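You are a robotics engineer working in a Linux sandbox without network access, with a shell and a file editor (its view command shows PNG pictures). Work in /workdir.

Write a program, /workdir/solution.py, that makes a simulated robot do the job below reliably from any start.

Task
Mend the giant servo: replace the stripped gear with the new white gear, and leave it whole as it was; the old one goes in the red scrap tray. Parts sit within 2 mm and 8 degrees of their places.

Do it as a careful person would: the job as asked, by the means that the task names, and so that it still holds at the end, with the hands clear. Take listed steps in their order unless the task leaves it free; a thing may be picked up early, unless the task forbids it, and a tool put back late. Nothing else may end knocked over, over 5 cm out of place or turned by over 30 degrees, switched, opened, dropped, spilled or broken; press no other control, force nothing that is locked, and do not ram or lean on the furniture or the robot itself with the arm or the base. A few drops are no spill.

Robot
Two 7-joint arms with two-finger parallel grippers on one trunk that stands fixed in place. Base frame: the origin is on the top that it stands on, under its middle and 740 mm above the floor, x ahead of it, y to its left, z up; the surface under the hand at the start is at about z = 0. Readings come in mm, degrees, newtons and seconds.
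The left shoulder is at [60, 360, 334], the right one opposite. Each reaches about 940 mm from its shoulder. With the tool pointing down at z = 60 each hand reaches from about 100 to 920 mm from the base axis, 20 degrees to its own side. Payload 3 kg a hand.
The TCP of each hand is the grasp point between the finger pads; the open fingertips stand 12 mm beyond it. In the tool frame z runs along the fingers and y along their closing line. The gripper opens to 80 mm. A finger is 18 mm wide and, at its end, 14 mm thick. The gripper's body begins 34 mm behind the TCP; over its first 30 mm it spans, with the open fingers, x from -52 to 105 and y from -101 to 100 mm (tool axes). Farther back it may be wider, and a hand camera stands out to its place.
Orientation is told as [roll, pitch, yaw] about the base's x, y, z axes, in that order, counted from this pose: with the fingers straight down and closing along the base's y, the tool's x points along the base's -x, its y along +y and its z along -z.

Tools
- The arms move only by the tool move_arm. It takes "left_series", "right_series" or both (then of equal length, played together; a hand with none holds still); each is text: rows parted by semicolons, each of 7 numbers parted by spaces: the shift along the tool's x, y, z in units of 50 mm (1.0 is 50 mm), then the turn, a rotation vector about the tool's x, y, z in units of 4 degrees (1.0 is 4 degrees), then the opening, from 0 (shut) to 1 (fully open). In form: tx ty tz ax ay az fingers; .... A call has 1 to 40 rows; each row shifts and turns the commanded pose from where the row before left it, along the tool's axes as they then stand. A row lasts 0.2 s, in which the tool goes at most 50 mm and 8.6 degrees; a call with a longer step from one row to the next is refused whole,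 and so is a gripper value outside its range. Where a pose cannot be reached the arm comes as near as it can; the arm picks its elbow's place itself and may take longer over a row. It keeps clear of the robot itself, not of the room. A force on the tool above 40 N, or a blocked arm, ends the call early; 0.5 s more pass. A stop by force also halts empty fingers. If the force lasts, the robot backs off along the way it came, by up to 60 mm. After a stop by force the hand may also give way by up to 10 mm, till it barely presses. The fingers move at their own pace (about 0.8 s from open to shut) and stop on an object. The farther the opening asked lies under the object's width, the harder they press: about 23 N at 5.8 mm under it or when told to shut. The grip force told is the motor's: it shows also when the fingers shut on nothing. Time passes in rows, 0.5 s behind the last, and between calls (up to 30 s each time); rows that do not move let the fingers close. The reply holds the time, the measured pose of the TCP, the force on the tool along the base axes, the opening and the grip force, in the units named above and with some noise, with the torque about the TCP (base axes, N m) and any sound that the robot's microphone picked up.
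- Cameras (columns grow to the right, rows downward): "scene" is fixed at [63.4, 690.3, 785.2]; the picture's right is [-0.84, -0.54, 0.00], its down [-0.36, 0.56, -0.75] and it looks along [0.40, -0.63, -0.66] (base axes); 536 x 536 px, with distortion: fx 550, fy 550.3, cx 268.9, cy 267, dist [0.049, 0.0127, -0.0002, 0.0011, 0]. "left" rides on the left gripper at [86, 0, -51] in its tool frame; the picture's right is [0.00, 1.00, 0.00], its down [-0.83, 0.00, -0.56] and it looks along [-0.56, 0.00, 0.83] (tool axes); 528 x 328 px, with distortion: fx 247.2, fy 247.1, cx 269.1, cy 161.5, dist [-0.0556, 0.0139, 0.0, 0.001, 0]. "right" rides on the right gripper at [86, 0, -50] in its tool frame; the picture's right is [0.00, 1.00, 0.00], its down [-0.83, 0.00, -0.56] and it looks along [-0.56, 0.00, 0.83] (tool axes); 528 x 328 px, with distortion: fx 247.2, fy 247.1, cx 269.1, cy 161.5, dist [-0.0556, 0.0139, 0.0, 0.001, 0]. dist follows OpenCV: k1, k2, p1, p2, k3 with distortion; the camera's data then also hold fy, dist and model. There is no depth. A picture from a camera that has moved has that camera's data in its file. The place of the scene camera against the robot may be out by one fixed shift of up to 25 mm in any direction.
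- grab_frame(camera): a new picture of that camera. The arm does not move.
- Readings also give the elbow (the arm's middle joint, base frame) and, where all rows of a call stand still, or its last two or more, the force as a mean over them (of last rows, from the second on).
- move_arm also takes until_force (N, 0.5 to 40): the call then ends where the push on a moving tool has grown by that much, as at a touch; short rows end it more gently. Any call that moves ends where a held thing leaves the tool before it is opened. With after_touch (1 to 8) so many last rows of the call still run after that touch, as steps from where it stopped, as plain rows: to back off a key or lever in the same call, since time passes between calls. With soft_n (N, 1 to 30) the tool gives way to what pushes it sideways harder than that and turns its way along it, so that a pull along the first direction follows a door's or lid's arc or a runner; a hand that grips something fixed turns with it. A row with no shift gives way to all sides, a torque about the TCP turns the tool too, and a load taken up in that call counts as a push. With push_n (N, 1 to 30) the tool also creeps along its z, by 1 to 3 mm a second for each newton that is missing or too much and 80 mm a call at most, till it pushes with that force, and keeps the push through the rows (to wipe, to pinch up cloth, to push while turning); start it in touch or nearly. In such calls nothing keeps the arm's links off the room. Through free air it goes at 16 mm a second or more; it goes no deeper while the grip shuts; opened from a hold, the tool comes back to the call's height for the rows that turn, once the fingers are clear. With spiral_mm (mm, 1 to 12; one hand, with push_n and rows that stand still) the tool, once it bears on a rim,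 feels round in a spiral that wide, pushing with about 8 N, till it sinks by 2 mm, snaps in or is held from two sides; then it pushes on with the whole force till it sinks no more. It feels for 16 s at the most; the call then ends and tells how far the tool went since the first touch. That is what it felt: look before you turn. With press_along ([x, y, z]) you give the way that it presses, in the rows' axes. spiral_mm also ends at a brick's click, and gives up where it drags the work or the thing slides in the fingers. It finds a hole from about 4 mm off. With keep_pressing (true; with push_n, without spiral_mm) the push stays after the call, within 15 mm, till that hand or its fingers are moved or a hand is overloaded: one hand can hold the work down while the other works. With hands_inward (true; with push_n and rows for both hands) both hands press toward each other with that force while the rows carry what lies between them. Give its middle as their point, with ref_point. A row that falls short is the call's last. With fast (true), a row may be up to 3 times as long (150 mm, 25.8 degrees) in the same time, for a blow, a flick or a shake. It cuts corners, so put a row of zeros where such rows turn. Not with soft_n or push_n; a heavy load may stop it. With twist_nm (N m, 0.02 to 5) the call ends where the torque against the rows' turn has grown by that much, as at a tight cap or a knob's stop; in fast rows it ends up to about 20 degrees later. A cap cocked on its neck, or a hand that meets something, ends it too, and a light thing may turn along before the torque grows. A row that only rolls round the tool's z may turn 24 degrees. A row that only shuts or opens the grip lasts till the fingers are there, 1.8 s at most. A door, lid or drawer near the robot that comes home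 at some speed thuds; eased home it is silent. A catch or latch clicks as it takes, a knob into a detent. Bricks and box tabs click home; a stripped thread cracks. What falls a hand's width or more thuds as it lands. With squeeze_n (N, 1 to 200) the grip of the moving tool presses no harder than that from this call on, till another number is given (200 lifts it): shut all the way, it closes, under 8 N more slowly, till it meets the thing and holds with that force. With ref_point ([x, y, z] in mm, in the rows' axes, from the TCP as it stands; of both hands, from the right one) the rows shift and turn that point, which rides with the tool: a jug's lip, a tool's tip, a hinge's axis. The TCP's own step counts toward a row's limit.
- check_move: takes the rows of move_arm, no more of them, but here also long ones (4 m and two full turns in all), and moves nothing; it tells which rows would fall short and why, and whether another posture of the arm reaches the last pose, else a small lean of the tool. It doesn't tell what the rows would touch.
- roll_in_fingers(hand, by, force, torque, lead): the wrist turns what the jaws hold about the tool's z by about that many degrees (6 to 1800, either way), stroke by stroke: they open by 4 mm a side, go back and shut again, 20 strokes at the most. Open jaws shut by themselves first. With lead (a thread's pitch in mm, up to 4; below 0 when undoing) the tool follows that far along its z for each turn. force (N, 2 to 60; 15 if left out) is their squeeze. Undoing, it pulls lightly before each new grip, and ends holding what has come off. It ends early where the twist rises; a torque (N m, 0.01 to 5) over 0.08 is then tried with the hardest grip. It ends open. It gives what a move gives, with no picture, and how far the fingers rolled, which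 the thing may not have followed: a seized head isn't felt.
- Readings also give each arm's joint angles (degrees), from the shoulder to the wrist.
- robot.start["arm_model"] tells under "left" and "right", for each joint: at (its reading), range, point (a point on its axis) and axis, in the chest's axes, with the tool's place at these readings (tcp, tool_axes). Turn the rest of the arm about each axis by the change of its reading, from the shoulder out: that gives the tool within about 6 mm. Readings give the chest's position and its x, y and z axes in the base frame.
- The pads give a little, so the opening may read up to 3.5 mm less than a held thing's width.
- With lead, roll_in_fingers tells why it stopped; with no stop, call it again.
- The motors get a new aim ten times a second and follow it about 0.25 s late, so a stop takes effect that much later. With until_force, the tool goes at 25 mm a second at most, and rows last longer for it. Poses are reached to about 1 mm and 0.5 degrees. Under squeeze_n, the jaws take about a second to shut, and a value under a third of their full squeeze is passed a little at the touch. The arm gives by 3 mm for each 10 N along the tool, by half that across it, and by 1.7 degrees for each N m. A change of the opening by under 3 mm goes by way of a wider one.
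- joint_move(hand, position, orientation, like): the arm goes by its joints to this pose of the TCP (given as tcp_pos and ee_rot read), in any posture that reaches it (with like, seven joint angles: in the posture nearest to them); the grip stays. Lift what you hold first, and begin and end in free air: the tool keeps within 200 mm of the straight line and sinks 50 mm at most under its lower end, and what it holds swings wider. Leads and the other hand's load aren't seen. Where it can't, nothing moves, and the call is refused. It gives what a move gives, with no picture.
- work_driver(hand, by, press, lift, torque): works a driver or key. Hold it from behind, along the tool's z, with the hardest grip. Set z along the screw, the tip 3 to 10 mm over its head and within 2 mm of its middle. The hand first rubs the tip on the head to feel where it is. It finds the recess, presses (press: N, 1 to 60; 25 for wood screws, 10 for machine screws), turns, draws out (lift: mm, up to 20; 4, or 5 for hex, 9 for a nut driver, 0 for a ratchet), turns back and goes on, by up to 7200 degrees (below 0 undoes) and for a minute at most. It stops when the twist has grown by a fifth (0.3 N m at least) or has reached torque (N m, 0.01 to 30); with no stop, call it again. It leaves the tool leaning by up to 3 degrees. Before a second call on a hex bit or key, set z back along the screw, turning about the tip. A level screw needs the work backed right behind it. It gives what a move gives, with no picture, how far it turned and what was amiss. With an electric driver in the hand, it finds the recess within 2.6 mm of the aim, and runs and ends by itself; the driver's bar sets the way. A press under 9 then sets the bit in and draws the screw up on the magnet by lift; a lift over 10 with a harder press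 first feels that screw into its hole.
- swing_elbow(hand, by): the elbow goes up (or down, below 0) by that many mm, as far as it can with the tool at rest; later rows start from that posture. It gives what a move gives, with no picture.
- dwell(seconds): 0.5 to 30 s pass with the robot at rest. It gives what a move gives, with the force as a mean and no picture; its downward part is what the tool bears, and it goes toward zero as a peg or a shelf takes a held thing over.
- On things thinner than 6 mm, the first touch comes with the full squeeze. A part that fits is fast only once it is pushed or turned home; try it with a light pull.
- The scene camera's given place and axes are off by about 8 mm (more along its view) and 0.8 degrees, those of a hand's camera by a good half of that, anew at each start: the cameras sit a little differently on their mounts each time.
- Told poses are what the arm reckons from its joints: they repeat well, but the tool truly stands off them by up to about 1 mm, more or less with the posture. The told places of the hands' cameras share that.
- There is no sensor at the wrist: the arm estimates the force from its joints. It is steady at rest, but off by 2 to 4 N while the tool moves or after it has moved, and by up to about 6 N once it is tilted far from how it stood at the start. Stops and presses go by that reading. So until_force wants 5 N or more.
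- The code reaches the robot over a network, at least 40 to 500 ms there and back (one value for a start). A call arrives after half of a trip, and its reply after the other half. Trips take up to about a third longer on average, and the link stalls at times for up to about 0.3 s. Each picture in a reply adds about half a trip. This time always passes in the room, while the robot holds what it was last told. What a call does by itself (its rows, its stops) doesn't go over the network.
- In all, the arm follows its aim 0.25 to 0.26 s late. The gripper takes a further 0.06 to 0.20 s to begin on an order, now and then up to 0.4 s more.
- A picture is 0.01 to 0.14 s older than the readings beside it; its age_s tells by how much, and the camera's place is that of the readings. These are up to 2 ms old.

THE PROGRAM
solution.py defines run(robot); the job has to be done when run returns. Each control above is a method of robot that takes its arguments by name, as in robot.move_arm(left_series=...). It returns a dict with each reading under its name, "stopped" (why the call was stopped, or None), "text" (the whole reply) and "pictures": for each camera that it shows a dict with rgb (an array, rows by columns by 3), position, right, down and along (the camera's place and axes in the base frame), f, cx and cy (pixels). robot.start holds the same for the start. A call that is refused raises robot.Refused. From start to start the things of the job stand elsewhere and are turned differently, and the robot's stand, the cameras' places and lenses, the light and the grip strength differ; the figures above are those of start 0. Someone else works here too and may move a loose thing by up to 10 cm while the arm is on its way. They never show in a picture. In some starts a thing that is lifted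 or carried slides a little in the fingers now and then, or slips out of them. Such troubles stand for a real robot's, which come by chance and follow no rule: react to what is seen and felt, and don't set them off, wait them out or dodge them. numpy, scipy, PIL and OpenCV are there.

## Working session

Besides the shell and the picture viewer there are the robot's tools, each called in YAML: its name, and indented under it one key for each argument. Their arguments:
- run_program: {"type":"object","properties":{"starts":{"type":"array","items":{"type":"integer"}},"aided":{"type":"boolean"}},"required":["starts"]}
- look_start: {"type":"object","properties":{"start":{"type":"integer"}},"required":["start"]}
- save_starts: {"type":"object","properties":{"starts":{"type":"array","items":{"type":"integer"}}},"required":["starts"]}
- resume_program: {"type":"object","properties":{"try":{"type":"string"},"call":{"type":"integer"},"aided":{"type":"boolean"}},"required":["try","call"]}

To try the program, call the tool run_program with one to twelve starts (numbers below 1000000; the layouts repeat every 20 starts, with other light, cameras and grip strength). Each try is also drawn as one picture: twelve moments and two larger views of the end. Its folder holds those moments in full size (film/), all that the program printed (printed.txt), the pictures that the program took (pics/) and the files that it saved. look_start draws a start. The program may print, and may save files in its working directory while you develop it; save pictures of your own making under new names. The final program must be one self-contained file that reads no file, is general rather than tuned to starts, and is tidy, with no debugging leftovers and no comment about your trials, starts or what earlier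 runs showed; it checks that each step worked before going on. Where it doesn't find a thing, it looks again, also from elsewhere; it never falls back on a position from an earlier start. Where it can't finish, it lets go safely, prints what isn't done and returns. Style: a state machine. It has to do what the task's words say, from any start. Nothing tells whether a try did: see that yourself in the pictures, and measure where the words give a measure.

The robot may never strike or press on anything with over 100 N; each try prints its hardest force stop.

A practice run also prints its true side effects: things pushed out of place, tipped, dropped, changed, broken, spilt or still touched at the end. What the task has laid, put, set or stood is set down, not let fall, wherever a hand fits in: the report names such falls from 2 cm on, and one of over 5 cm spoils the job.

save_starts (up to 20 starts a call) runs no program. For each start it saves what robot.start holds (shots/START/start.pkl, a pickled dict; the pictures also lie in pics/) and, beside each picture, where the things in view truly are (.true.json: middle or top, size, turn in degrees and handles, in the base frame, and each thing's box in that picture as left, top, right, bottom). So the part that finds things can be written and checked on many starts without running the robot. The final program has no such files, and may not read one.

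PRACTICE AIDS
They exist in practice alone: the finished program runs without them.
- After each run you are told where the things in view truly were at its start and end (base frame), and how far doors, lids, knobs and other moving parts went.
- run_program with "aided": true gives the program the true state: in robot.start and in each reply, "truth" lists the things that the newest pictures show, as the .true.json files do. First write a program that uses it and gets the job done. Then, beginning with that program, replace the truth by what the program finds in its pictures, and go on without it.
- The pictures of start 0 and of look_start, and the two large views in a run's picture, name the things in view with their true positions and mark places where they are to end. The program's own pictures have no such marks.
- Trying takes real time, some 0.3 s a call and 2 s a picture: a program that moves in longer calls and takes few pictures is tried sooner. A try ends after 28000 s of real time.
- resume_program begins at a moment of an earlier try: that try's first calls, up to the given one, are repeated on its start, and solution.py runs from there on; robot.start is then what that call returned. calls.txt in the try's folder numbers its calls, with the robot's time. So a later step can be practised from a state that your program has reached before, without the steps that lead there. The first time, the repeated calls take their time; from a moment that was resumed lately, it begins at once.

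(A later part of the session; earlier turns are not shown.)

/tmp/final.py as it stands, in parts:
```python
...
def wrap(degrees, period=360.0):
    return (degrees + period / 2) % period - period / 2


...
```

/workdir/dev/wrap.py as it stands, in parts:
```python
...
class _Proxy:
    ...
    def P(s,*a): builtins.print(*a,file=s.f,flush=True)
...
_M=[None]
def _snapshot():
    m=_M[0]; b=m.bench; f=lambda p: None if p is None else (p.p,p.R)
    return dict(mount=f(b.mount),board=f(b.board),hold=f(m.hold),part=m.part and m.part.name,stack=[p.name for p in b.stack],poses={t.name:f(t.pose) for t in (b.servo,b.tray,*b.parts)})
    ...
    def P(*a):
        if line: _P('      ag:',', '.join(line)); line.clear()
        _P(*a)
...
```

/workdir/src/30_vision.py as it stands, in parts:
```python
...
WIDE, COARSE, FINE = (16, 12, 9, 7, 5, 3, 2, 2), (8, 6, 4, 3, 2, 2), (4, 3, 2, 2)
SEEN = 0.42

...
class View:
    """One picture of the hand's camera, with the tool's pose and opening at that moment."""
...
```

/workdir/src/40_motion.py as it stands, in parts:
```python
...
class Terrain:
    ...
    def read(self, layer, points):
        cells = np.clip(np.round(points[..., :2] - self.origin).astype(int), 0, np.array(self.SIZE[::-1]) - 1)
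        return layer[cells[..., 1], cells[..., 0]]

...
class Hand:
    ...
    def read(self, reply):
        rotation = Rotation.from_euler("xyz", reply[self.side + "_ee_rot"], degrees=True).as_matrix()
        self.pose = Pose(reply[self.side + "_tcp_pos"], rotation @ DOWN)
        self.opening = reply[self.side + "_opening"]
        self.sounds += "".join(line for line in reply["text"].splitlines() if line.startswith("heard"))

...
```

```bash
cd /workdir && cat src/50_job.py; cat dev/wrap.py dev/build.sh
```

```text
# ---------------------------------------------------------------- what stands where

class Bench:
    """What is known of the things on the board, and the ways to learn more of them from a picture."""

    def __init__(self):
        self.board = None
        self.servo = Thing("servo", SERVO)
        self.tray = Thing("scrap tray", TRAY)
        self.parts = self.stripped, self.white, _, _, self.cover, self.arm = servo_parts()
        self.stack = [part for part in self.parts if part is not self.white]
        self.mount = Pose()

    def others(self, *left_out):
        return [(thing.model, thing.pose) for thing in (self.servo, self.tray, *self.parts)
                if thing.pose is not None and thing not in left_out]

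    def terrain(self, *left_out):
        return Terrain(self.board.p, [(BOARD, self.board)] + self.others(*left_out))

    def seat_of(self, part):
        return self.servo.pose * part.seat

    def move_servo(self, pose):
        self.servo.pose = pose
        for part in self.stack:
            part.lies_at(self.seat_of(part), SEATED)

    def calibrate(self, views, with_arm):
        """Fit the camera's seat on its mount together with the shut servo; returns the poorest agreement."""
        def arrange(x):
            mount, servo = self.mount.nudged(x[:6]), self.servo.pose.nudged([x[6], x[7], 0, 0, 0, x[8]])
            arm = servo * self.arm.seat.nudged([x[9], x[10], 0, 0, 0, x[11]])
            sights = [(view.mounted(mount), SHUT_SERVO, servo, [(ARM, arm)] * with_arm) for view in views]
            return sights + [(view, ARM, arm, []) for view in views] * with_arm

        x = fit_edges(arrange, (4, 4, 4, 0.6, 0.6, 0.6, 4, 4, 3, 0.3, 0.3, 4), WIDE)
        agreement = min(view.agreement(*rest) for view, *rest in arrange(x))
        self.mount = self.mount.nudged(x[:6])
        self.arm.seat = self.arm.seat.nudged([0, 0, 0, 0, 0, x[11]])
        self.move_servo(self.servo.pose.nudged([x[6], x[7], 0, 0, 0, x[8]]))
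        return agreement

    def find_arm(self, view):
        """The arm tells which end of the servo is which; returns whether it was seen."""
        matches = []
        for servo in (self.servo.pose, self.servo.pose * Pose(R=about_z(180))):
            places = (servo * self.arm.seat)(lattice(-2, 2, -2, 2, 0, 2))
            guesses = [(servo.R @ about_z(yaw), places) for yaw in range(-90, 90, 6)]
            matches.append((*best_match(view, ARM, guesses, LYING, []), servo))
        pose, agreement, servo = max(matches, key=lambda match: match[1])
        if agreement > SEEN:
            self.arm.seat = Pose(self.arm.seat.p, about_z(pose.yaw - servo.yaw))
            self.move_servo(servo)
        return agreement > SEEN

    def track_servo(self, view):
        """Follow the servo, which slides when it is pushed; returns whether it was seen."""
        for reaches in (FINE, WIDE):
            pose, agreement = refine([view], SERVO, self.servo.pose, PUSHED, self.others(self.servo), reaches)
            if agreement > SEEN:
                self.move_servo(pose)
                return True
        return False

    def sight(self, thing, view):
        """Improve the thing's pose with one more picture; returns whether it shows the thing there."""
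        others = self.others(thing)
        reaches = WIDE if thing.doubt is ASKEW and len(thing.views) == 1 else COARSE
        pose, _ = refine(thing.views[-3:] + [view], thing.model, thing.pose, thing.doubt, others, reaches)
        pose, agreement = refine([view], thing.model, pose, np.multiply(thing.doubt, (1, 1, 0.01, 0.01, 0.01, 1)), others)
        if agreement > SEEN:
            thing.pose = pose
            thing.views.append(view)
        return agreement > SEEN

    def guesses(self, thing, middle, span):
        """The poses in which the thing might rest around the middle."""
        places = lattice(-span, span, -span, span, 0, 2.5) + middle
        terrain = self.terrain(thing, *self.parts)
        places[:, 2] = np.min([terrain.height(places + step) for step in lattice(-3, 3, -3, 3, 0, 6)], axis=0)
        places = places[places[:, 2] < BOARD_TOP + 20]
        heading = self.board.yaw if thing.pose is None else thing.pose.yaw
        yaws = [0] if thing.is_round else range(-90, 90, 8)
        guesses = [(about_z(heading + yaw), places) for yaw in yaws]
        if isinstance(thing, Part):
            seat = self.seat_of(thing)
            shaft = np.vstack([seat(lattice(-2, 2, -2, 2, z, 2)) for z in np.arange(0, thing.entry - thing.seat.p[2] + 2, 1.5)])
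            guesses += [(about_z(heading + yaw), shaft) for yaw in yaws]
        return guesses

    def find(self, thing, view, middle, span):
        """Search the picture for the thing around the middle; returns whether it was found."""
        pose, agreement = best_match(view, thing.model, self.guesses(thing, middle, span), LYING, self.others(thing))
        if agreement > FOUND:
            thing.lies_at(pose, LYING if thing is self.tray else ASKEW)
            thing.views.append(view)
        return agreement > FOUND

    def watch(self, view, things):
        """Notice which of the loose things in plain view are no longer where they were."""
        for thing in things:
            inside, others = thing.pose(thing.model.inside), self.others(thing)
            if norm(thing.pose.p - view.camera.p) < 280 and view.shows(inside, others).mean() > 0.8:
                if refine([view], thing.model, thing.pose, LYING, others)[1] < SEEN:
                    self.find(thing, view, thing.pose.p, 120)


# ---------------------------------------------------------------- the job

class State(Enum):
    FIND_SERVO = auto()
    CALIBRATE = auto()
    SURVEY = auto()
    CHOOSE_STEP = auto()
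    SEARCH = auto()
    APPROACH = auto()
    GRASP = auto()
    LIFT = auto()
    PARK = auto()
    SCRAP = auto()
    SEAT = auto()
    CHECK = auto()
    INSPECT = auto()
    RECOVER = auto()
    GIVE_UP = auto()
    DONE = auto()


class Mender:
    """The state machine: each state is the method of its name and returns the state that follows."""

    TRIES = 8
    REST = (300, -650, 400)
    LOOKOUTS = (((390, 330, 390), -90), ((390, 0, 390), -90), ((480, 150, 390), -180), ((390, -150, 390), -230))
    # Shifts (across and along the servo) and turns that are tried in order when a part does not go home.
    SEAT_OFFSETS = ((0, 0, 0), (0, 0, 0), (0, 1.2, 0), (0, -1.2, 0), (1.2, 0, 0), (-1.2, 0, 0), (0, 0, 1.5), (0, 0, -1.5),
                    (0, 2.4, 0), (0, -2.4, 0))

    def __init__(self, robot):
        self.hand, self.idle_hand = Hand(robot, "left"), Hand(robot, "right")
        self.eye = self.hand.pose.inv() * View(robot.start["pictures"]["left"], self.hand.pose, 0).told
        self.bench = Bench()
        self.part = None
        self.grip = None
        self.hold = None
        self.destination = None
        self.placed_by = None
        self.scrapped = False
        self.setbacks = 0

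    def run(self):
        state = State.FIND_SERVO
        while state is not State.DONE:
            try:
                state = getattr(self, state.name.lower())()
            except (Setback, self.hand.robot.Refused) as trouble:
                print(f"{state.name}: {trouble}")
                self.setbacks += 1
                state = State.RECOVER if self.setbacks < self.TRIES else State.GIVE_UP

    # ---- seeing and moving

    @property
    def work_yaw(self):
        """The tool's yaw at which the fingers close across the servo and the wrist is farthest from its limits."""
        return wrap(self.bench.servo.pose.yaw + 20, 180) - 110

    def viewpoint(self, target, distance, yaw):
        rotation = pointing(yaw)
        return Pose(target - rotation @ self.eye([0, 0, distance]), rotation)

    def look(self):
        bench = self.bench
        view = self.hand.look().mounted(bench.mount)
        if self.hold is not None:
            self.check_hold(view)
        loose = [part for part in bench.parts if part not in (*bench.stack, self.part, bench.stripped)]
        bench.watch(view, [thing for thing in (bench.tray, *loose) if thing.pose is not None])
        return view

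    def look_at_servo(self):
        view = self.look()
        if not self.bench.track_servo(view):
            raise Setback("the servo is not where it was")
        return view

    def way_to(self, goal, terrain=None, opening=None):
        points = [BODY_POINTS, finger_points(self.hand.opening), finger_points(opening or self.hand.opening)]
        if self.hold is None:
            return route(self.hand.pose, goal, terrain or self.bench.terrain(), np.vstack(points), 15)
        points.append(self.hold(self.part.underside))
        return route(self.hand.pose, goal, terrain or self.bench.terrain(self.part), np.vstack(points), self.part.headroom)

    def travel(self, goal, opening=None):
        self.hand.follow(self.way_to(goal, opening=opening), opening=opening)

    def try_travel(self, goal, opening=None):
        if not self.hand.can_follow(self.way_to(goal, opening=opening)):
            return False
        self.travel(goal, opening)
        return True

    def tightness(self, tool, terrain):
        """0 where the open hand has room to spare at this pose, 1 where it just fits, None where it does not."""
        fingers = tool(np.vstack([finger_points(self.part.opening), finger_points(self.part.opening - 8)]))
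        for tightness, (finger_margin, body_margin) in enumerate(((5, 14), (2, 6))):
            if terrain.overlap(fingers, finger_margin) < -0.8 and terrain.overlap(tool(BODY_POINTS), body_margin) < -4:
                return tightness
        return None

    def awkwardness(self, tool):
        lean = math.degrees(math.acos(min(1.0, -tool.R[2, 2])))
        return abs(wrist_yaw(tool) - self.work_yaw) / 40 + lean / 6

    def best_tool_pose(self, options, terrain):
        """Of the options (cost, tool pose), the cheapest at which the hand fits and which the arm reaches."""
        fitting = []
        for cost, tool in sorted(options, key=lambda option: option[0]):
            tightness = self.tightness(tool, terrain)
            if tightness is not None:
                fitting.append((cost + 1.5 * tightness, tool))
            if len(fitting) == 60:
                break
        for _, tool in sorted(fitting, key=lambda option: option[0]):
            if self.hand.can_follow(self.way_to(tool, terrain)):
                return tool
        return None

    def holding(self):
        return abs(self.hand.opening - self.part.width) < 4

    def check_hold(self, view):
        """Measure how the part sits in the fingers, where it may have slid down or swung."""
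        part, tool = self.part, view.tool
        if not self.holding():
            raise Setback(f"the {part.name} has left the fingers")
        expected = tool * self.hold
        pose, agreement = refine([view], part.model, expected, HELD, [], pivot=tool.p)
        slides = np.outer(np.arange(-4, part.headroom - 5, 0.7), [0, 0, -1])
        swung = [expected.nudged([0, 0, 0, *(angle * tool.R[:, 1])], tool.p) for angle in range(-24, 25, 4)]
        slid, better = best_match(view, part.model, [(guess.R, guess.p + slides) for guess in swung], HELD, [], 3)
        if better > max(SEEN, agreement + 0.08):
            print(f"the {part.name} has slid in the fingers")
            pose, agreement = slid, better
        part.pose = pose if agreement > SEEN else expected
        self.hold = tool.inv() * part.pose

    def lower_onto(self, height):
        """Set the held part down by touch on a surface at about that height."""
        gap = self.part.model.lowest(self.hand.pose * self.hold) - height
        z = self.hand.pose.p[2] - gap
        touched = self.hand.feel_down((z + 4, 3), (z - 4, 1))
        if not self.holding():
            raise Setback(f"the {self.part.name} has left the fingers")
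        if not touched or self.hand.pose.p[2] > z + 3:
            raise Setback(f"the {self.part.name} did not come to rest where it should")

    def let_go(self, state):
        self.part.lies_at(self.hand.pose * self.hold, SET_DOWN)
        self.hold, self.placed_by = None, state
        self.hand.set_fingers(self.part.opening)
        return State.CHECK

    def seek(self, thing, middle):
        """Look for the thing around the middle from several sides, then all over the board."""
        spots = [(middle, 220, yaw) for yaw in (0, -70, 70, -140)]
        spots += [(self.bench.board([0, y, 0]), 300, yaw) for yaw in (0, -90) for y in (-130, -330, 130, 330)]
        for target, distance, yaw in spots:
            if self.try_travel(self.viewpoint(target, distance, self.work_yaw + yaw)):
                if self.bench.find(thing, self.look(), target, 0.75 * distance):
                    return
        raise Setback(f"the {thing.name} is nowhere to be seen")

    # ---- the states

    def find_servo(self):
        for hand in (self.idle_hand, self.hand):
            hand.follow([hand.pose.at_height(max(hand.pose.p[2], self.REST[2]))])
        self.idle_hand.follow([Pose(self.REST, self.idle_hand.pose.R)])
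        for position, yaw in self.LOOKOUTS:
            start, goal = self.hand.pose, Pose(position, pointing(yaw))
            self.hand.follow([blend(start, goal, 0.5), goal], opening=80)
            view = self.hand.look()
            places = lattice(150, 650, -500, 500, BOARD_TOP, 5)
            guesses = [(about_z(yaw), places) for yaw in range(-90, 90, 10)]
            pose, agreement = best_match(view, SHUT_SERVO, guesses, (5, 5, 0.01, 0.01, 0.01, 6), [])
            if agreement > SEEN:
                self.bench.board = self.bench.servo.pose = pose
                self.bench.servo.views = [view]
                return State.CALIBRATE
        raise Setback("the servo is nowhere to be seen")

    def calibrate(self):
        bench = self.bench
        views = bench.servo.views
        for yaw in (0, 55, -55):
            goal = self.viewpoint(bench.servo.pose([0, 0, 85]), 175, self.work_yaw + yaw)
            self.hand.follow([goal], opening=80)
            views.append(self.hand.look())
            if yaw == 0 and not (bench.calibrate(views, False) > 0.3 and bench.find_arm(views[-1])):
                raise Setback("this is not the shut servo")
        if bench.calibrate(views, True) < 0.3:
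            raise Setback("the pictures of the servo do not agree")
        bench.board = bench.servo.pose
        return State.SURVEY

    def survey(self):
        bench = self.bench
        middle = bench.board([0, -150, 0])
        self.travel(self.viewpoint(middle, 260, self.work_yaw))
        view = self.look()
        for thing in (bench.tray, bench.white):
            if thing.pose is None and not bench.find(thing, view, middle, 200):
                self.seek(thing, middle)
        return State.CHOOSE_STEP

    def choose_step(self):
        bench = self.bench
        self.setbacks = 0
        missing = [part for part in bench.parts if part is not bench.stripped and part not in bench.stack]
        if not self.scrapped:
            self.part = bench.stack[-1]
            self.destination = State.SCRAP if self.part is bench.stripped else State.PARK
        elif missing:
            self.part, self.destination = missing[0], State.SEAT
        else:
            return State.INSPECT
        return State.APPROACH

    def search(self):
        part = self.part
        self.seek(part, part.pose.p * [1, 1, 0] + [0, 0, BOARD_TOP + 20])
        return State.APPROACH

    def choose_grip(self):
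        part, bench = self.part, self.bench
        terrain = bench.terrain(part)
        azimuths = range(-180, 180, 15) if part.is_round else (-90, 90)
        grips = [part.grip(azimuth, lean) for azimuth in azimuths for lean in (0, 10, -10, 20, -20, 30, -30)]
        tool = self.best_tool_pose([(self.awkwardness(part.pose * grip), part.pose * grip) for grip in grips], terrain)
        if tool is None:
            raise Setback(f"there is no room to grip the {part.name}")
        self.grip = part.pose.inv() * tool

    def ready_pose(self):
        """The grip's pose raised so that the fingertips are just over the part, or over the shafts."""
        part, servo = self.part, self.bench.servo.pose
        tool = part.pose * self.grip
        top = part.model.highest(part.pose)
        if norm(part.pose.p[:2] - servo.p[:2]) < 40:
            top = max(top, servo.p[2] + TALL_TIP)
        return tool.raised(top + 8 - tool(finger_points(part.opening))[:, 2].min())

    def approach(self):
        part, bench = self.part, self.bench
        self.choose_grip()
        if part in bench.stack:
            self.travel(self.ready_pose(), part.opening)
            return State.GRASP if bench.sight(part, self.look_at_servo()) else State.SEARCH
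        ready = self.ready_pose()
        overhead = Pose(ready.p + [0, 0, 45] - 45 * ready.R[:, 0] * [1, 1, 0], pointing(ready.yaw))
        sides = [self.viewpoint(part.pose.p, 160, ready.yaw + yaw) for yaw in (-60, 60)]
        for choices in ([overhead, ready.raised(45)], sides)[:2 if part.doubt is ASKEW else 1]:
            if any(self.try_travel(goal, part.opening) for goal in choices) and not bench.sight(part, self.look()):
                return State.SEARCH
        if part.doubt is ASKEW:
            if part.pose.tilt < 3:
                part.pose, part.doubt = Pose(part.pose.p, about_z(part.pose.yaw)), LYING
            self.choose_grip()
        self.travel(self.ready_pose(), part.opening)
        return State.GRASP if bench.sight(part, self.look()) else State.SEARCH

    def grasp(self):
        part, hand = self.part, self.hand
        tool = part.pose * self.grip
        hand.settle(tool.at_height(hand.pose.p[2]))
        if hand.feel_down((tool.p[2] + 14, 4), (tool.p[2], 2)) and hand.pose.p[2] > tool.p[2] + 1.5:
            raise Setback(f"the fingers met something above the {part.name}")
        hand.settle(tool)
        hand.set_fingers(0)
        if not self.holding():
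            raise Setback(f"the fingers missed the {part.name}")
        self.hold = hand.pose.inv() * part.pose
        self.hold.p[1] = 0.0
        if part in self.bench.stack:
            self.bench.stack.remove(part)
        return State.LIFT

    def lift(self):
        self.hand.follow(self.way_to(self.hand.pose.raised(5))[:1], 10)
        self.look()
        return self.destination

    def park(self):
        part, bench = self.part, self.bench
        terrain = bench.terrain(part)
        spots = bench.board(lattice(-140, 100, -400, 400, 0, 20))
        from_servo = np.linalg.norm(spots[:, :2] - bench.servo.pose.p[:2], axis=1)
        from_shoulder = np.linalg.norm(spots[:, :2] - self.SHOULDER, axis=1)
        room = terrain.room(spots) - part.model.radius
        costs = (from_servo / 100 + np.maximum(0, 190 - from_servo) / 25 + np.maximum(0, 390 - from_shoulder) / 25
                 + np.maximum(0, 45 - room) / 8 + np.maximum(0, bench.board.inv()(spots)[:, 0] - 30) / 25)
        heading = bench.seat_of(part).yaw
        options = []
        for k in np.argsort(np.where(room > 10, costs, np.inf))[:25]:
            for yaw in (0, 45, -45, 90, -90):
                tool = Pose(spots[k], about_z(heading + yaw)) * self.hold.inv()
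                options.append((costs[k] + abs(yaw) / 30 + self.awkwardness(tool), tool))
        tool = self.best_tool_pose(options, terrain)
        if tool is None:
            raise Setback(f"there is no room to put the {part.name} down")
        self.travel(tool.raised(part.headroom + 25))
        self.look()
        if bench.terrain(part).room((tool * self.hold).p) < part.model.radius + 5:
            raise Setback("something has come into the way")
        self.lower_onto(BOARD_TOP)
        return self.let_go(State.PARK)

    SHOULDER = (60, 360)

    def place_in_tray(self):
        tray = self.bench.tray
        options = []
        for spot in lattice(-14, 14, -24, 24, TRAY_FLOOR, 14):
            for yaw in range(-180, 180, 20):
                level = Pose(tray.pose(spot), about_z(self.part.pose.yaw + yaw)) * self.hold.inv()
                for lean in (0, 10, -10):
                    tool = level.nudged([0, 0, 0.26 * abs(lean), *(lean * level.R[:, 1])], tray.pose(spot))
                    options.append((norm(spot[:2]) / 10 + self.awkwardness(tool), tool))
        tool = self.best_tool_pose(options, self.bench.terrain(self.part))
        if tool is None:
            raise Setback("there is no room for the hand in the tray")
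        return tool

    def scrap(self):
        tray = self.bench.tray
        tray.views = []
        tool = self.place_in_tray()
        in_tray = tray.pose.inv() * tool
        for height in (90, TRAY.height + 4):
            self.travel((tray.pose * in_tray).raised(height))
            if not self.bench.sight(tray, self.look()):
                self.seek(tray, tray.pose.p)
                raise Setback("the tray has been moved")
        if norm((tray.pose * in_tray).p[:2] - self.hand.pose.p[:2]) > 4:
            raise Setback("the tray has been moved")
        self.lower_onto(tray.pose.p[2] + TRAY_FLOOR)
        return self.let_go(State.SCRAP)

    def seat(self):
        part, bench, hand = self.part, self.bench, self.hand
        seat = bench.seat_of(part)
        options = []
        for spin in range(-180, 180, 15) if part.is_round else (0,):
            tool = seat * Pose(R=about_z(spin)) * self.hold.inv()
            options.append((self.awkwardness(tool) + (1.2 if spin else 0), tool))
        tool = self.best_tool_pose(options, bench.terrain(part))
        if tool is None:
            return State.PARK
        spin = Pose(R=seat.R.T @ (tool * self.hold).R)
        depth = part.entry - part.seat.p[2]
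        self.travel(tool.raised(TALL_TIP - part.seat.p[2] + part.headroom))
        for across, along, twist in self.SEAT_OFFSETS:
            self.look_at_servo()
            offset = Pose([across, along, 0]).nudged([0, 0, 0, 0, 0, twist], np.array([0, TALL_SHAFT - part.seat.p[1], 0]))
            tool = bench.seat_of(part) * offset * spin * self.hold.inv()
            z = tool.p[2]
            hand.settle(tool.raised(TALL_TIP - part.seat.p[2] + 4))
            hand.feel_down((z + depth + 3, 3), (z + depth - 5, 1), (z + min(6, depth - 5), 2.5), (z - 3, 1))
            if not self.holding():
                raise Setback(f"the {part.name} has left the fingers")
            if hand.pose.p[2] < z + 1.3:
                return self.let_go(State.SEAT)
            print(f"the {part.name} stops {hand.pose.p[2] - z:.1f} mm above its seat")
            hand.follow([hand.pose.at_height(z + TALL_TIP - part.seat.p[2] + 6)], 8)
        self.setbacks += 2
        return State.PARK

    def is_seated(self, part, view):
        seat = self.bench.seat_of(part)
        pose, agreement = refine([view], part.model, seat, (0.2, 0.2, 2, 1, 1, 4), self.bench.others(part))
        return (agreement > SEEN and norm(pose.p - seat.p) < 1.2 and pose.tilt < 3
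                and (part.is_round or abs(wrap(pose.yaw - seat.yaw)) < 4))

    def check(self):
        part, bench = self.part, self.bench
        self.hand.follow(self.way_to(self.hand.pose.raised(5))[:1], 20)
        if self.placed_by is State.SEAT:
            if not self.is_seated(part, self.look_at_servo()):
                raise Setback(f"the {part.name} does not sit right")
            bench.stack.append(part)
            bench.move_servo(bench.servo.pose)
        elif not bench.sight(part, self.look()):
            raise Setback(f"the {part.name} does not lie where it was put")
        part.views = []
        if self.placed_by is not self.destination:
            return State.APPROACH
        self.scrapped |= self.placed_by is State.SCRAP
        return State.CHOOSE_STEP

    def inspect(self):
        bench = self.bench
        self.travel(self.viewpoint(bench.servo.pose([0, 0, 85]), 175, self.work_yaw), 80)
        view = self.look_at_servo()
        for part in (bench.cover, bench.arm):
            if not self.is_seated(part, view):
                print(f"not done: the {part.name} does not sit right")
        self.hand.follow([self.hand.pose.raised(80)])
        print("the servo is mended")
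        return State.DONE

    def recover(self):
        hand, bench = self.hand, self.bench
        if bench.board is None or bench.tray.pose is None or self.part is None:
            return State.FIND_SERVO
        if self.hold is not None and self.holding():
            return State.LIFT
        if self.hold is not None:
            self.part.lies_at((hand.pose * self.hold), ASKEW)
            self.hold = None
        hand.set_fingers(max(hand.opening, self.part.opening))
        return State.APPROACH if self.part in bench.stack else State.SEARCH

    def give_up(self):
        print("not done")
        return State.DONE


def run(robot):
    Mender(robot).run()

# ======== dev wrapper (not part of the final program)
import pickle, time, builtins, traceback
_run = run
class _Proxy:
    def __init__(s, robot):
        s.robot=robot; s.start=robot.start; s.Refused=robot.Refused; s.f=open('log.txt','w'); s.n=0; s.truth={}; s.t=0; s.np=0
        s.note(robot.start)
    def note(s,r):
        for t in r.get('truth') or []:
            if 'centre' in t: s.truth[t['name']]=t
    def P(s,*a): builtins.print(*a,file=s.f,flush=True)
    def __getattr__(s,name):
        def call(**kw):
            r=getattr(s.robot,name)(**kw); s.n+=1; s.note(r)
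            if name=='check_move':
                if 'every row' not in r['text']: s.P('   #%d check:'%s.n,r['text'][:150])
                return r
            s.t=r['time']
            ex=[l[:170] for l in r['text'].split('\n') if not l.startswith(('time','left_','right_','chest','left joints','right joints','stopped in','stops so far'))]
            if name=='move_arm':
                k=list(kw)[0]; side=k.split('_')[0]
                s.P('   #%d t%.1f'%(s.n,s.t),side[0],'%dr'%(kw[k].count(';')+1),'U' if 'until_force' in kw else 'P' if 'push_n' in kw else ' ',r[side+'_tcp_pos'],r[side+'_ee_rot'],'F',r[side+'_ft_force'],'op',r[side+'_opening'],'gf',r[side+'_grasp_force'],('STOP '+r['stopped'][:60]) if r['stopped'] else '',ex or '')
            if name=='grab_frame':
                pickle.dump(dict(reply={k:v for k,v in r.items()},state=_snapshot()),open('v%03d.pkl'%s.n,'wb')); s.P('   #%d picture'%s.n)
            return r
        return call
_M=[None]
def _snapshot():
    m=_M[0]; b=m.bench; f=lambda p: None if p is None else (p.p,p.R)
    return dict(mount=f(b.mount),board=f(b.board),hold=f(m.hold),part=m.part and m.part.name,stack=[p.name for p in b.stack],poses={t.name:f(t.pose) for t in (b.servo,b.tray,*b.parts)})
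_NAMES={'servo':'clamped giant servo','servo arm':'red servo arm','scrap tray':'red scrap tray'}
def run(robot):
    global print, refine
    px=_Proxy(robot); m=_M[0]=Mender(px)
    def print(*a): px.P('!!',*a)
    def err(t):
        T=px.truth.get(_NAMES.get(t.name,t.name))
        if T is None or t.pose is None: return ''
        c=t.pose(t.model.centre*[0,0,1])
        return '%s at %s yaw %.1f tilt %.1f | true %s z%s yaw %s tilt %s'%(t.name,np.round([c[0],c[1],t.model.lowest(t.pose)],1),t.pose.yaw,t.pose.tilt,T['centre'][:2],T['foot_top_z'][0],T['yaw']+90,T['tilt'])
    def traced(name,f):
        def g():
            px.P('==',name,m.part.name if m.part else '','t%.0f cpu%.0f'%(px.t,time.process_time()))
            try: return f()
            finally:
                if m.part and name not in('choose_step',): px.P('   ->',err(m.part),'hold',np.round(m.hold.p,2) if m.hold else '', 'servo',np.round(m.bench.servo.pose.p[:2],2),round(m.bench.servo.pose.yaw,2))
                if name=='calibrate': px.P('   mount',np.round(m.bench.mount.p,2),np.round(turn_vector(m.bench.mount.R),2),err(m.bench.servo))
                if name=='survey': px.P('   ',err(m.bench.tray),err(m.bench.white))
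        return g
    for st in State:
        if st is not State.DONE: setattr(m,st.name.lower(),traced(st.name.lower(),getattr(m,st.name.lower())))
    _ag=View.agreement; names={id(v):k for k,v in globals().items() if isinstance(v,Model)}; line=[]
    def ag(self,model,pose,others):
        a=_ag(self,model,pose,others); line.append('%s %.2f'%(names.get(id(model),'?')[:5].lower(),a)); return a
    View.agreement=ag; _P=px.P
    def P(*a):
        if line: _P('      ag:',', '.join(line)); line.clear()
        _P(*a)
    px.P=P
    try: m.run()
    except Exception: px.P('!! CRASH',traceback.format_exc()); builtins.print('CRASH',traceback.format_exc()[-400:])
    px.P('== end t%.0f'%px.t)
#!/bin/bash
# build.sh [dev]
cd /workdir; cat src/[0-9]*.py > /tmp/final.py
if [ "$1" = dev ]; then cat /tmp/final.py dev/wrap.py > solution.py; else cp /tmp/final.py solution.py; fi
python3 -c "import ast;ast.parse(open('/workdir/solution.py').read())" && wc -l solution.py
```

```bash
cd /workdir && sed -i 's/^SEEN = 0.42$/SEEN, FOUND = 0.42, 0.55/' src/30_vision.py && dev/build.sh dev; cat dev/show.py; cat dev/v.py
```

```text
1286 solution.py
# show.py run cols scale n n n ...  : pictures with the believed poses (before that look) drawn on them
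exec(open('/workdir/dev/v.py').read())
run,cols,sc=sys.argv[1],int(sys.argv[2]),float(sys.argv[3])
ims=[]
for n in sys.argv[4:]:
    raw=n.endswith('r'); v=loadview('/workdir/runs/%s/v%03d.pkl'%(run,int(n.rstrip('r'))))
    ims.append(overlay(v,[] if raw else [(MODELS[k],p,others(v,k)) for k,p in v.poses.items()],sc))
tile(ims,cols)
import sys,glob,pickle,math,time,os
def _load(*names):
    for n in names: exec(compile(open(n).read(),n,'exec'),globals())
_load(*sorted(glob.glob('/workdir/src/[0-9]*.py')))
MODELS={'servo':SERVO,'scrap tray':TRAY,'stripped gear':STRIPPED_GEAR,'white gear':WHITE_GEAR,'brass gear':BRASS_GEAR,'output gear':OUTPUT_GEAR,'gear cover':COVER,'servo arm':ARM}
def loadview(path):
    d=pickle.load(open(path,'rb'))
    if 'reply' in d:
        r=d['reply']; pic=r['pictures']['left']
        v=View(pic,Pose(r['left_tcp_pos'],Rotation.from_euler('xyz',r['left_ee_rot'],degrees=True).as_matrix()@DOWN),r['left_opening']); v.truth=r.get('truth'); v.state=st=d['state']
        v.mounted(Pose(*st['mount'])); v.poses={k:Pose(*p) for k,p in st['poses'].items() if p is not None}
        v.hold=Pose(*st['hold']) if st['hold'] else None
        if v.hold: v.poses[st['part']]=v.tool*v.hold
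    else:
        pic=d['pic']; v=View(pic,Pose(d['pos'],d['R']),d['opening']); v.truth=d.get('truth')
    v.rgb=pic['rgb']; v.name='/'.join(path.split('/')[-2:])[:-4]; return v
def others(v,*names): return [(MODELS[k],p) for k,p in v.poses.items() if k not in names]
def overlay(v,items,sc=3,crop=None,rot=True,gain=1):
    im=cv2.resize(np.clip(v.rgb[:,:,::-1]*float(gain),0,255).astype(np.uint8),None,fx=sc,fy=sc,interpolation=cv2.INTER_CUBIC); allp=[np.zeros((0,2))]
    for m,p,o in items:
        idx,px,nr=v.edges(m,p,o); allp.append(px)
        for q in px: cv2.circle(im,tuple(np.round(((q+0.5)*sc-0.5)*16).astype(int).tolist()),12,(0,255,0),-1,cv2.LINE_AA,4)
    c=np.vstack(allp)
    if crop and len(c):
        c=((c.min(0)+c.max(0))/2*sc).astype(int); w,h=crop
        x0=int(np.clip(c[0]-w//2,0,max(0,im.shape[1]-w))); y0=int(np.clip(c[1]-h//2,0,max(0,im.shape[0]-h))); im=im[y0:y0+h,x0:x0+w]
    im=np.ascontiguousarray(im[::-1,::-1] if rot else im)
    cv2.putText(im,getattr(v,'name',''),(3,14),0,0.5,(0,255,255),1)
    return im
def tile(ims,cols,out='/tmp/m.png'):
    h=max(i.shape[0] for i in ims); w=max(i.shape[1] for i in ims)
    ims=[np.pad(i,((0,h-i.shape[0]),(0,w-i.shape[1]),(0,0))) for i in ims]
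    while len(ims)%cols: ims.append(np.zeros_like(ims[0]))
    cv2.imwrite(out,np.vstack([np.hstack(ims[i:i+cols]) for i in range(0,len(ims),cols)]))
np.set_printoptions(precision=2,suppress=True,linewidth=170)
```

run_program:
  starts: [0]
  aided: true

```text
start 0: the program ran to its end; ended at 12 s after 5 calls; force stops 0; side effects: none; picture: runs/016_start0/film.png
truly, at the start (base frame, mm): white gear middle [287.0, 30.0, 27.0], turned -90.0 degrees; gear cover middle [357.0, 190.0, 89.0], turned -90.0 degrees; red servo arm middle [357.0, 206.0, 117.0], turned -90.0 degrees; red scrap tray top [377.0, 25.0, 16.0], turned 62.0 degrees; servo leaflet middle [638.0, 114.0, 133.0], turned -90.0 degrees; red scrap tray middle [377.0, 25.0, 23.0], turned 62.0 degrees; clamped giant servo middle [357.0, 190.0, 66.0], turned -90.0 degrees; servo project board middle [357.0, 190.0, 14.0], turned -90.0 degrees
truly, at the end (base frame, mm): white gear middle [287.0, 30.0, 27.0], turned -90.0 degrees; gear cover middle [357.0, 190.0, 89.0], turned -90.0 degrees; red servo arm middle [357.0, 206.0, 117.0], turned -90.0 degrees; red scrap tray top [377.0, 25.0, 16.0], turned 62.0 degrees; clamped giant servo middle [357.0, 190.0, 66.0], turned -90.0 degrees; white signal plug middle [387.0, -592.0, 5.0], turned -90.0 degrees; servo project board middle [357.0, 190.0, 14.0], turned -90.0 degrees; servo leaflet middle [638.0, 114.0, 133.0], turned -90.0 degrees
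CRASH e 848, in run
    state = getattr(self, state.name.lower())()
  File "solution.py", line 1268, in g
    try: return f()
                ~^^
  File "solution.py", line 976, in find_servo
    view = self.hand.look()
  File "solution.py", line 688, in look
    reply = self.robot.grab_frame(camera=self.side)
  File "solution.py", line 1242, in call
    s.t=r['time']
        ~^^^^^^^^
KeyError: 'time'
```

```bash
cd /workdir && cat runs/016_start0/log.txt | cut -c1-260 | head -30; cat runs/016_start0/calls.txt | cut -c1-200
```

```text
== find_servo  t0 cpu0
   #1 t1.6 r 5r   [555.5, 62.9, 399.6] [0.0, 0.0, 0.1] F [-1.2, -2.1, 1.2] op 79.9 gf 0.1  
   #2 t2.6 l 2r   [444.6, 500.2, 400.2] [-0.1, -0.1, 0.1] F [-1.1, 0.9, -0.7] op 79.9 gf 0.0  
   #3 t8.6 r 27r   [298.9, -649.8, 399.7] [0.0, 0.0, 0.1] F [0.2, -0.8, 0.9] op 79.9 gf 0.0  
   #4 t12.2 l 15r   [390.1, 330.0, 390.4] [-0.1, 0.2, -90.0] F [-1.3, 0.4, -0.3] op 79.9 gf 0.1  
!! CRASH Traceback (most recent call last):
  File "solution.py", line 1284, in run
    try: m.run()
         ~~~~~^^
  File "solution.py", line 848, in run
    state = getattr(self, state.name.lower())()
  File "solution.py", line 1268, in g
    try: return f()
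                ~^^
  File "solution.py", line 976, in find_servo
    view = self.hand.look()
  File "solution.py", line 688, in look
    reply = self.robot.grab_frame(camera=self.side)
  File "solution.py", line 1242, in call
    s.t=r['time']
        ~^^^^^^^^
KeyError: 'time'

== end t12
1 1.6 s move_arm
2 2.6 s move_arm
3 8.6 s move_arm
4 12.2 s move_arm
5 12.2 s grab_frame
```

```bash
cd /workdir && python3 - <<'E'
import re
p='src/40_motion.py'; s=open(p).read()
s=s.replace('''        reply = self.robot.grab_frame(camera=self.side)
        self.read(reply)
        return View(reply["pictures"][self.side], self.pose, self.opening)''','''        return View(self.robot.grab_frame(camera=self.side)["pictures"][self.side], self.pose, self.opening)''')
open(p,'w').write(s)
p='dev/wrap.py'; s=open(p).read()
s=s.replace("s.t=r['time']\n","s.t=r.get('time',s.t)\n            if 'left_tcp_pos' in r: s.last={k:v for k,v in r.items() if k.startswith('left_')}\n")
s=s.replace("pickle.dump(dict(reply={k:v for k,v in r.items()},state=_snapshot()),open('v%03d.pkl'%s.n,'wb')); s.P('   #%d picture'%s.n)",
"pickle.dump(dict(reply={**s.last,**r},state=_snapshot()),open('v%03d.pkl'%s.n,'wb')); m=_M[0]; s.P('   #%d picture'%s.n,np.round((m.hand.pose*m.eye).p-r['pictures']['left']['position'],2))")
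open(p,'w').write(s)
E
dev/build.sh dev
```

```text
1285 solution.py
```

run_program:
  starts: [0]
  aided: true

```text
start 0: the program ran to its end; ended at 466 s after 346 calls; force stops 0; side effects: none; picture: runs/017_start0/film.png
truly, at the start (base frame, mm): white gear middle [287.0, 30.0, 27.0], turned -90.0 degrees; gear cover middle [357.0, 190.0, 89.0], turned -90.0 degrees; red servo arm middle [357.0, 206.0, 117.0], turned -90.0 degrees; red scrap tray top [377.0, 25.0, 16.0], turned 62.0 degrees; servo leaflet middle [638.0, 114.0, 133.0], turned -90.0 degrees; red scrap tray middle [377.0, 25.0, 23.0], turned 62.0 degrees; clamped giant servo middle [357.0, 190.0, 66.0], turned -90.0 degrees; servo project board middle [357.0, 190.0, 14.0], turned -90.0 degrees
truly, at the end (base frame, mm): gear cover middle [357.0, 190.0, 89.0], turned -90.0 degrees; red servo arm middle [357.0, 206.0, 117.0], turned -90.0 degrees; stripped gear middle [372.0, 16.0, 23.0], turned -90.0 degrees; red scrap tray top [377.0, 25.0, 16.0], turned 62.0 degrees; clamped giant servo middle [357.0, 190.0, 66.0], turned -90.0 degrees; servo project board middle [357.0, 190.0, 14.0], turned -90.0 degrees; red scrap tray middle [377.0, 25.0, 23.0], turned 62.0 degrees; servo leaflet middle [638.0, 114.0, 133.0], turned -90.0 degrees; white signal plug middle [387.0, -592.0, 5.0], turned -90.0 degrees
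```

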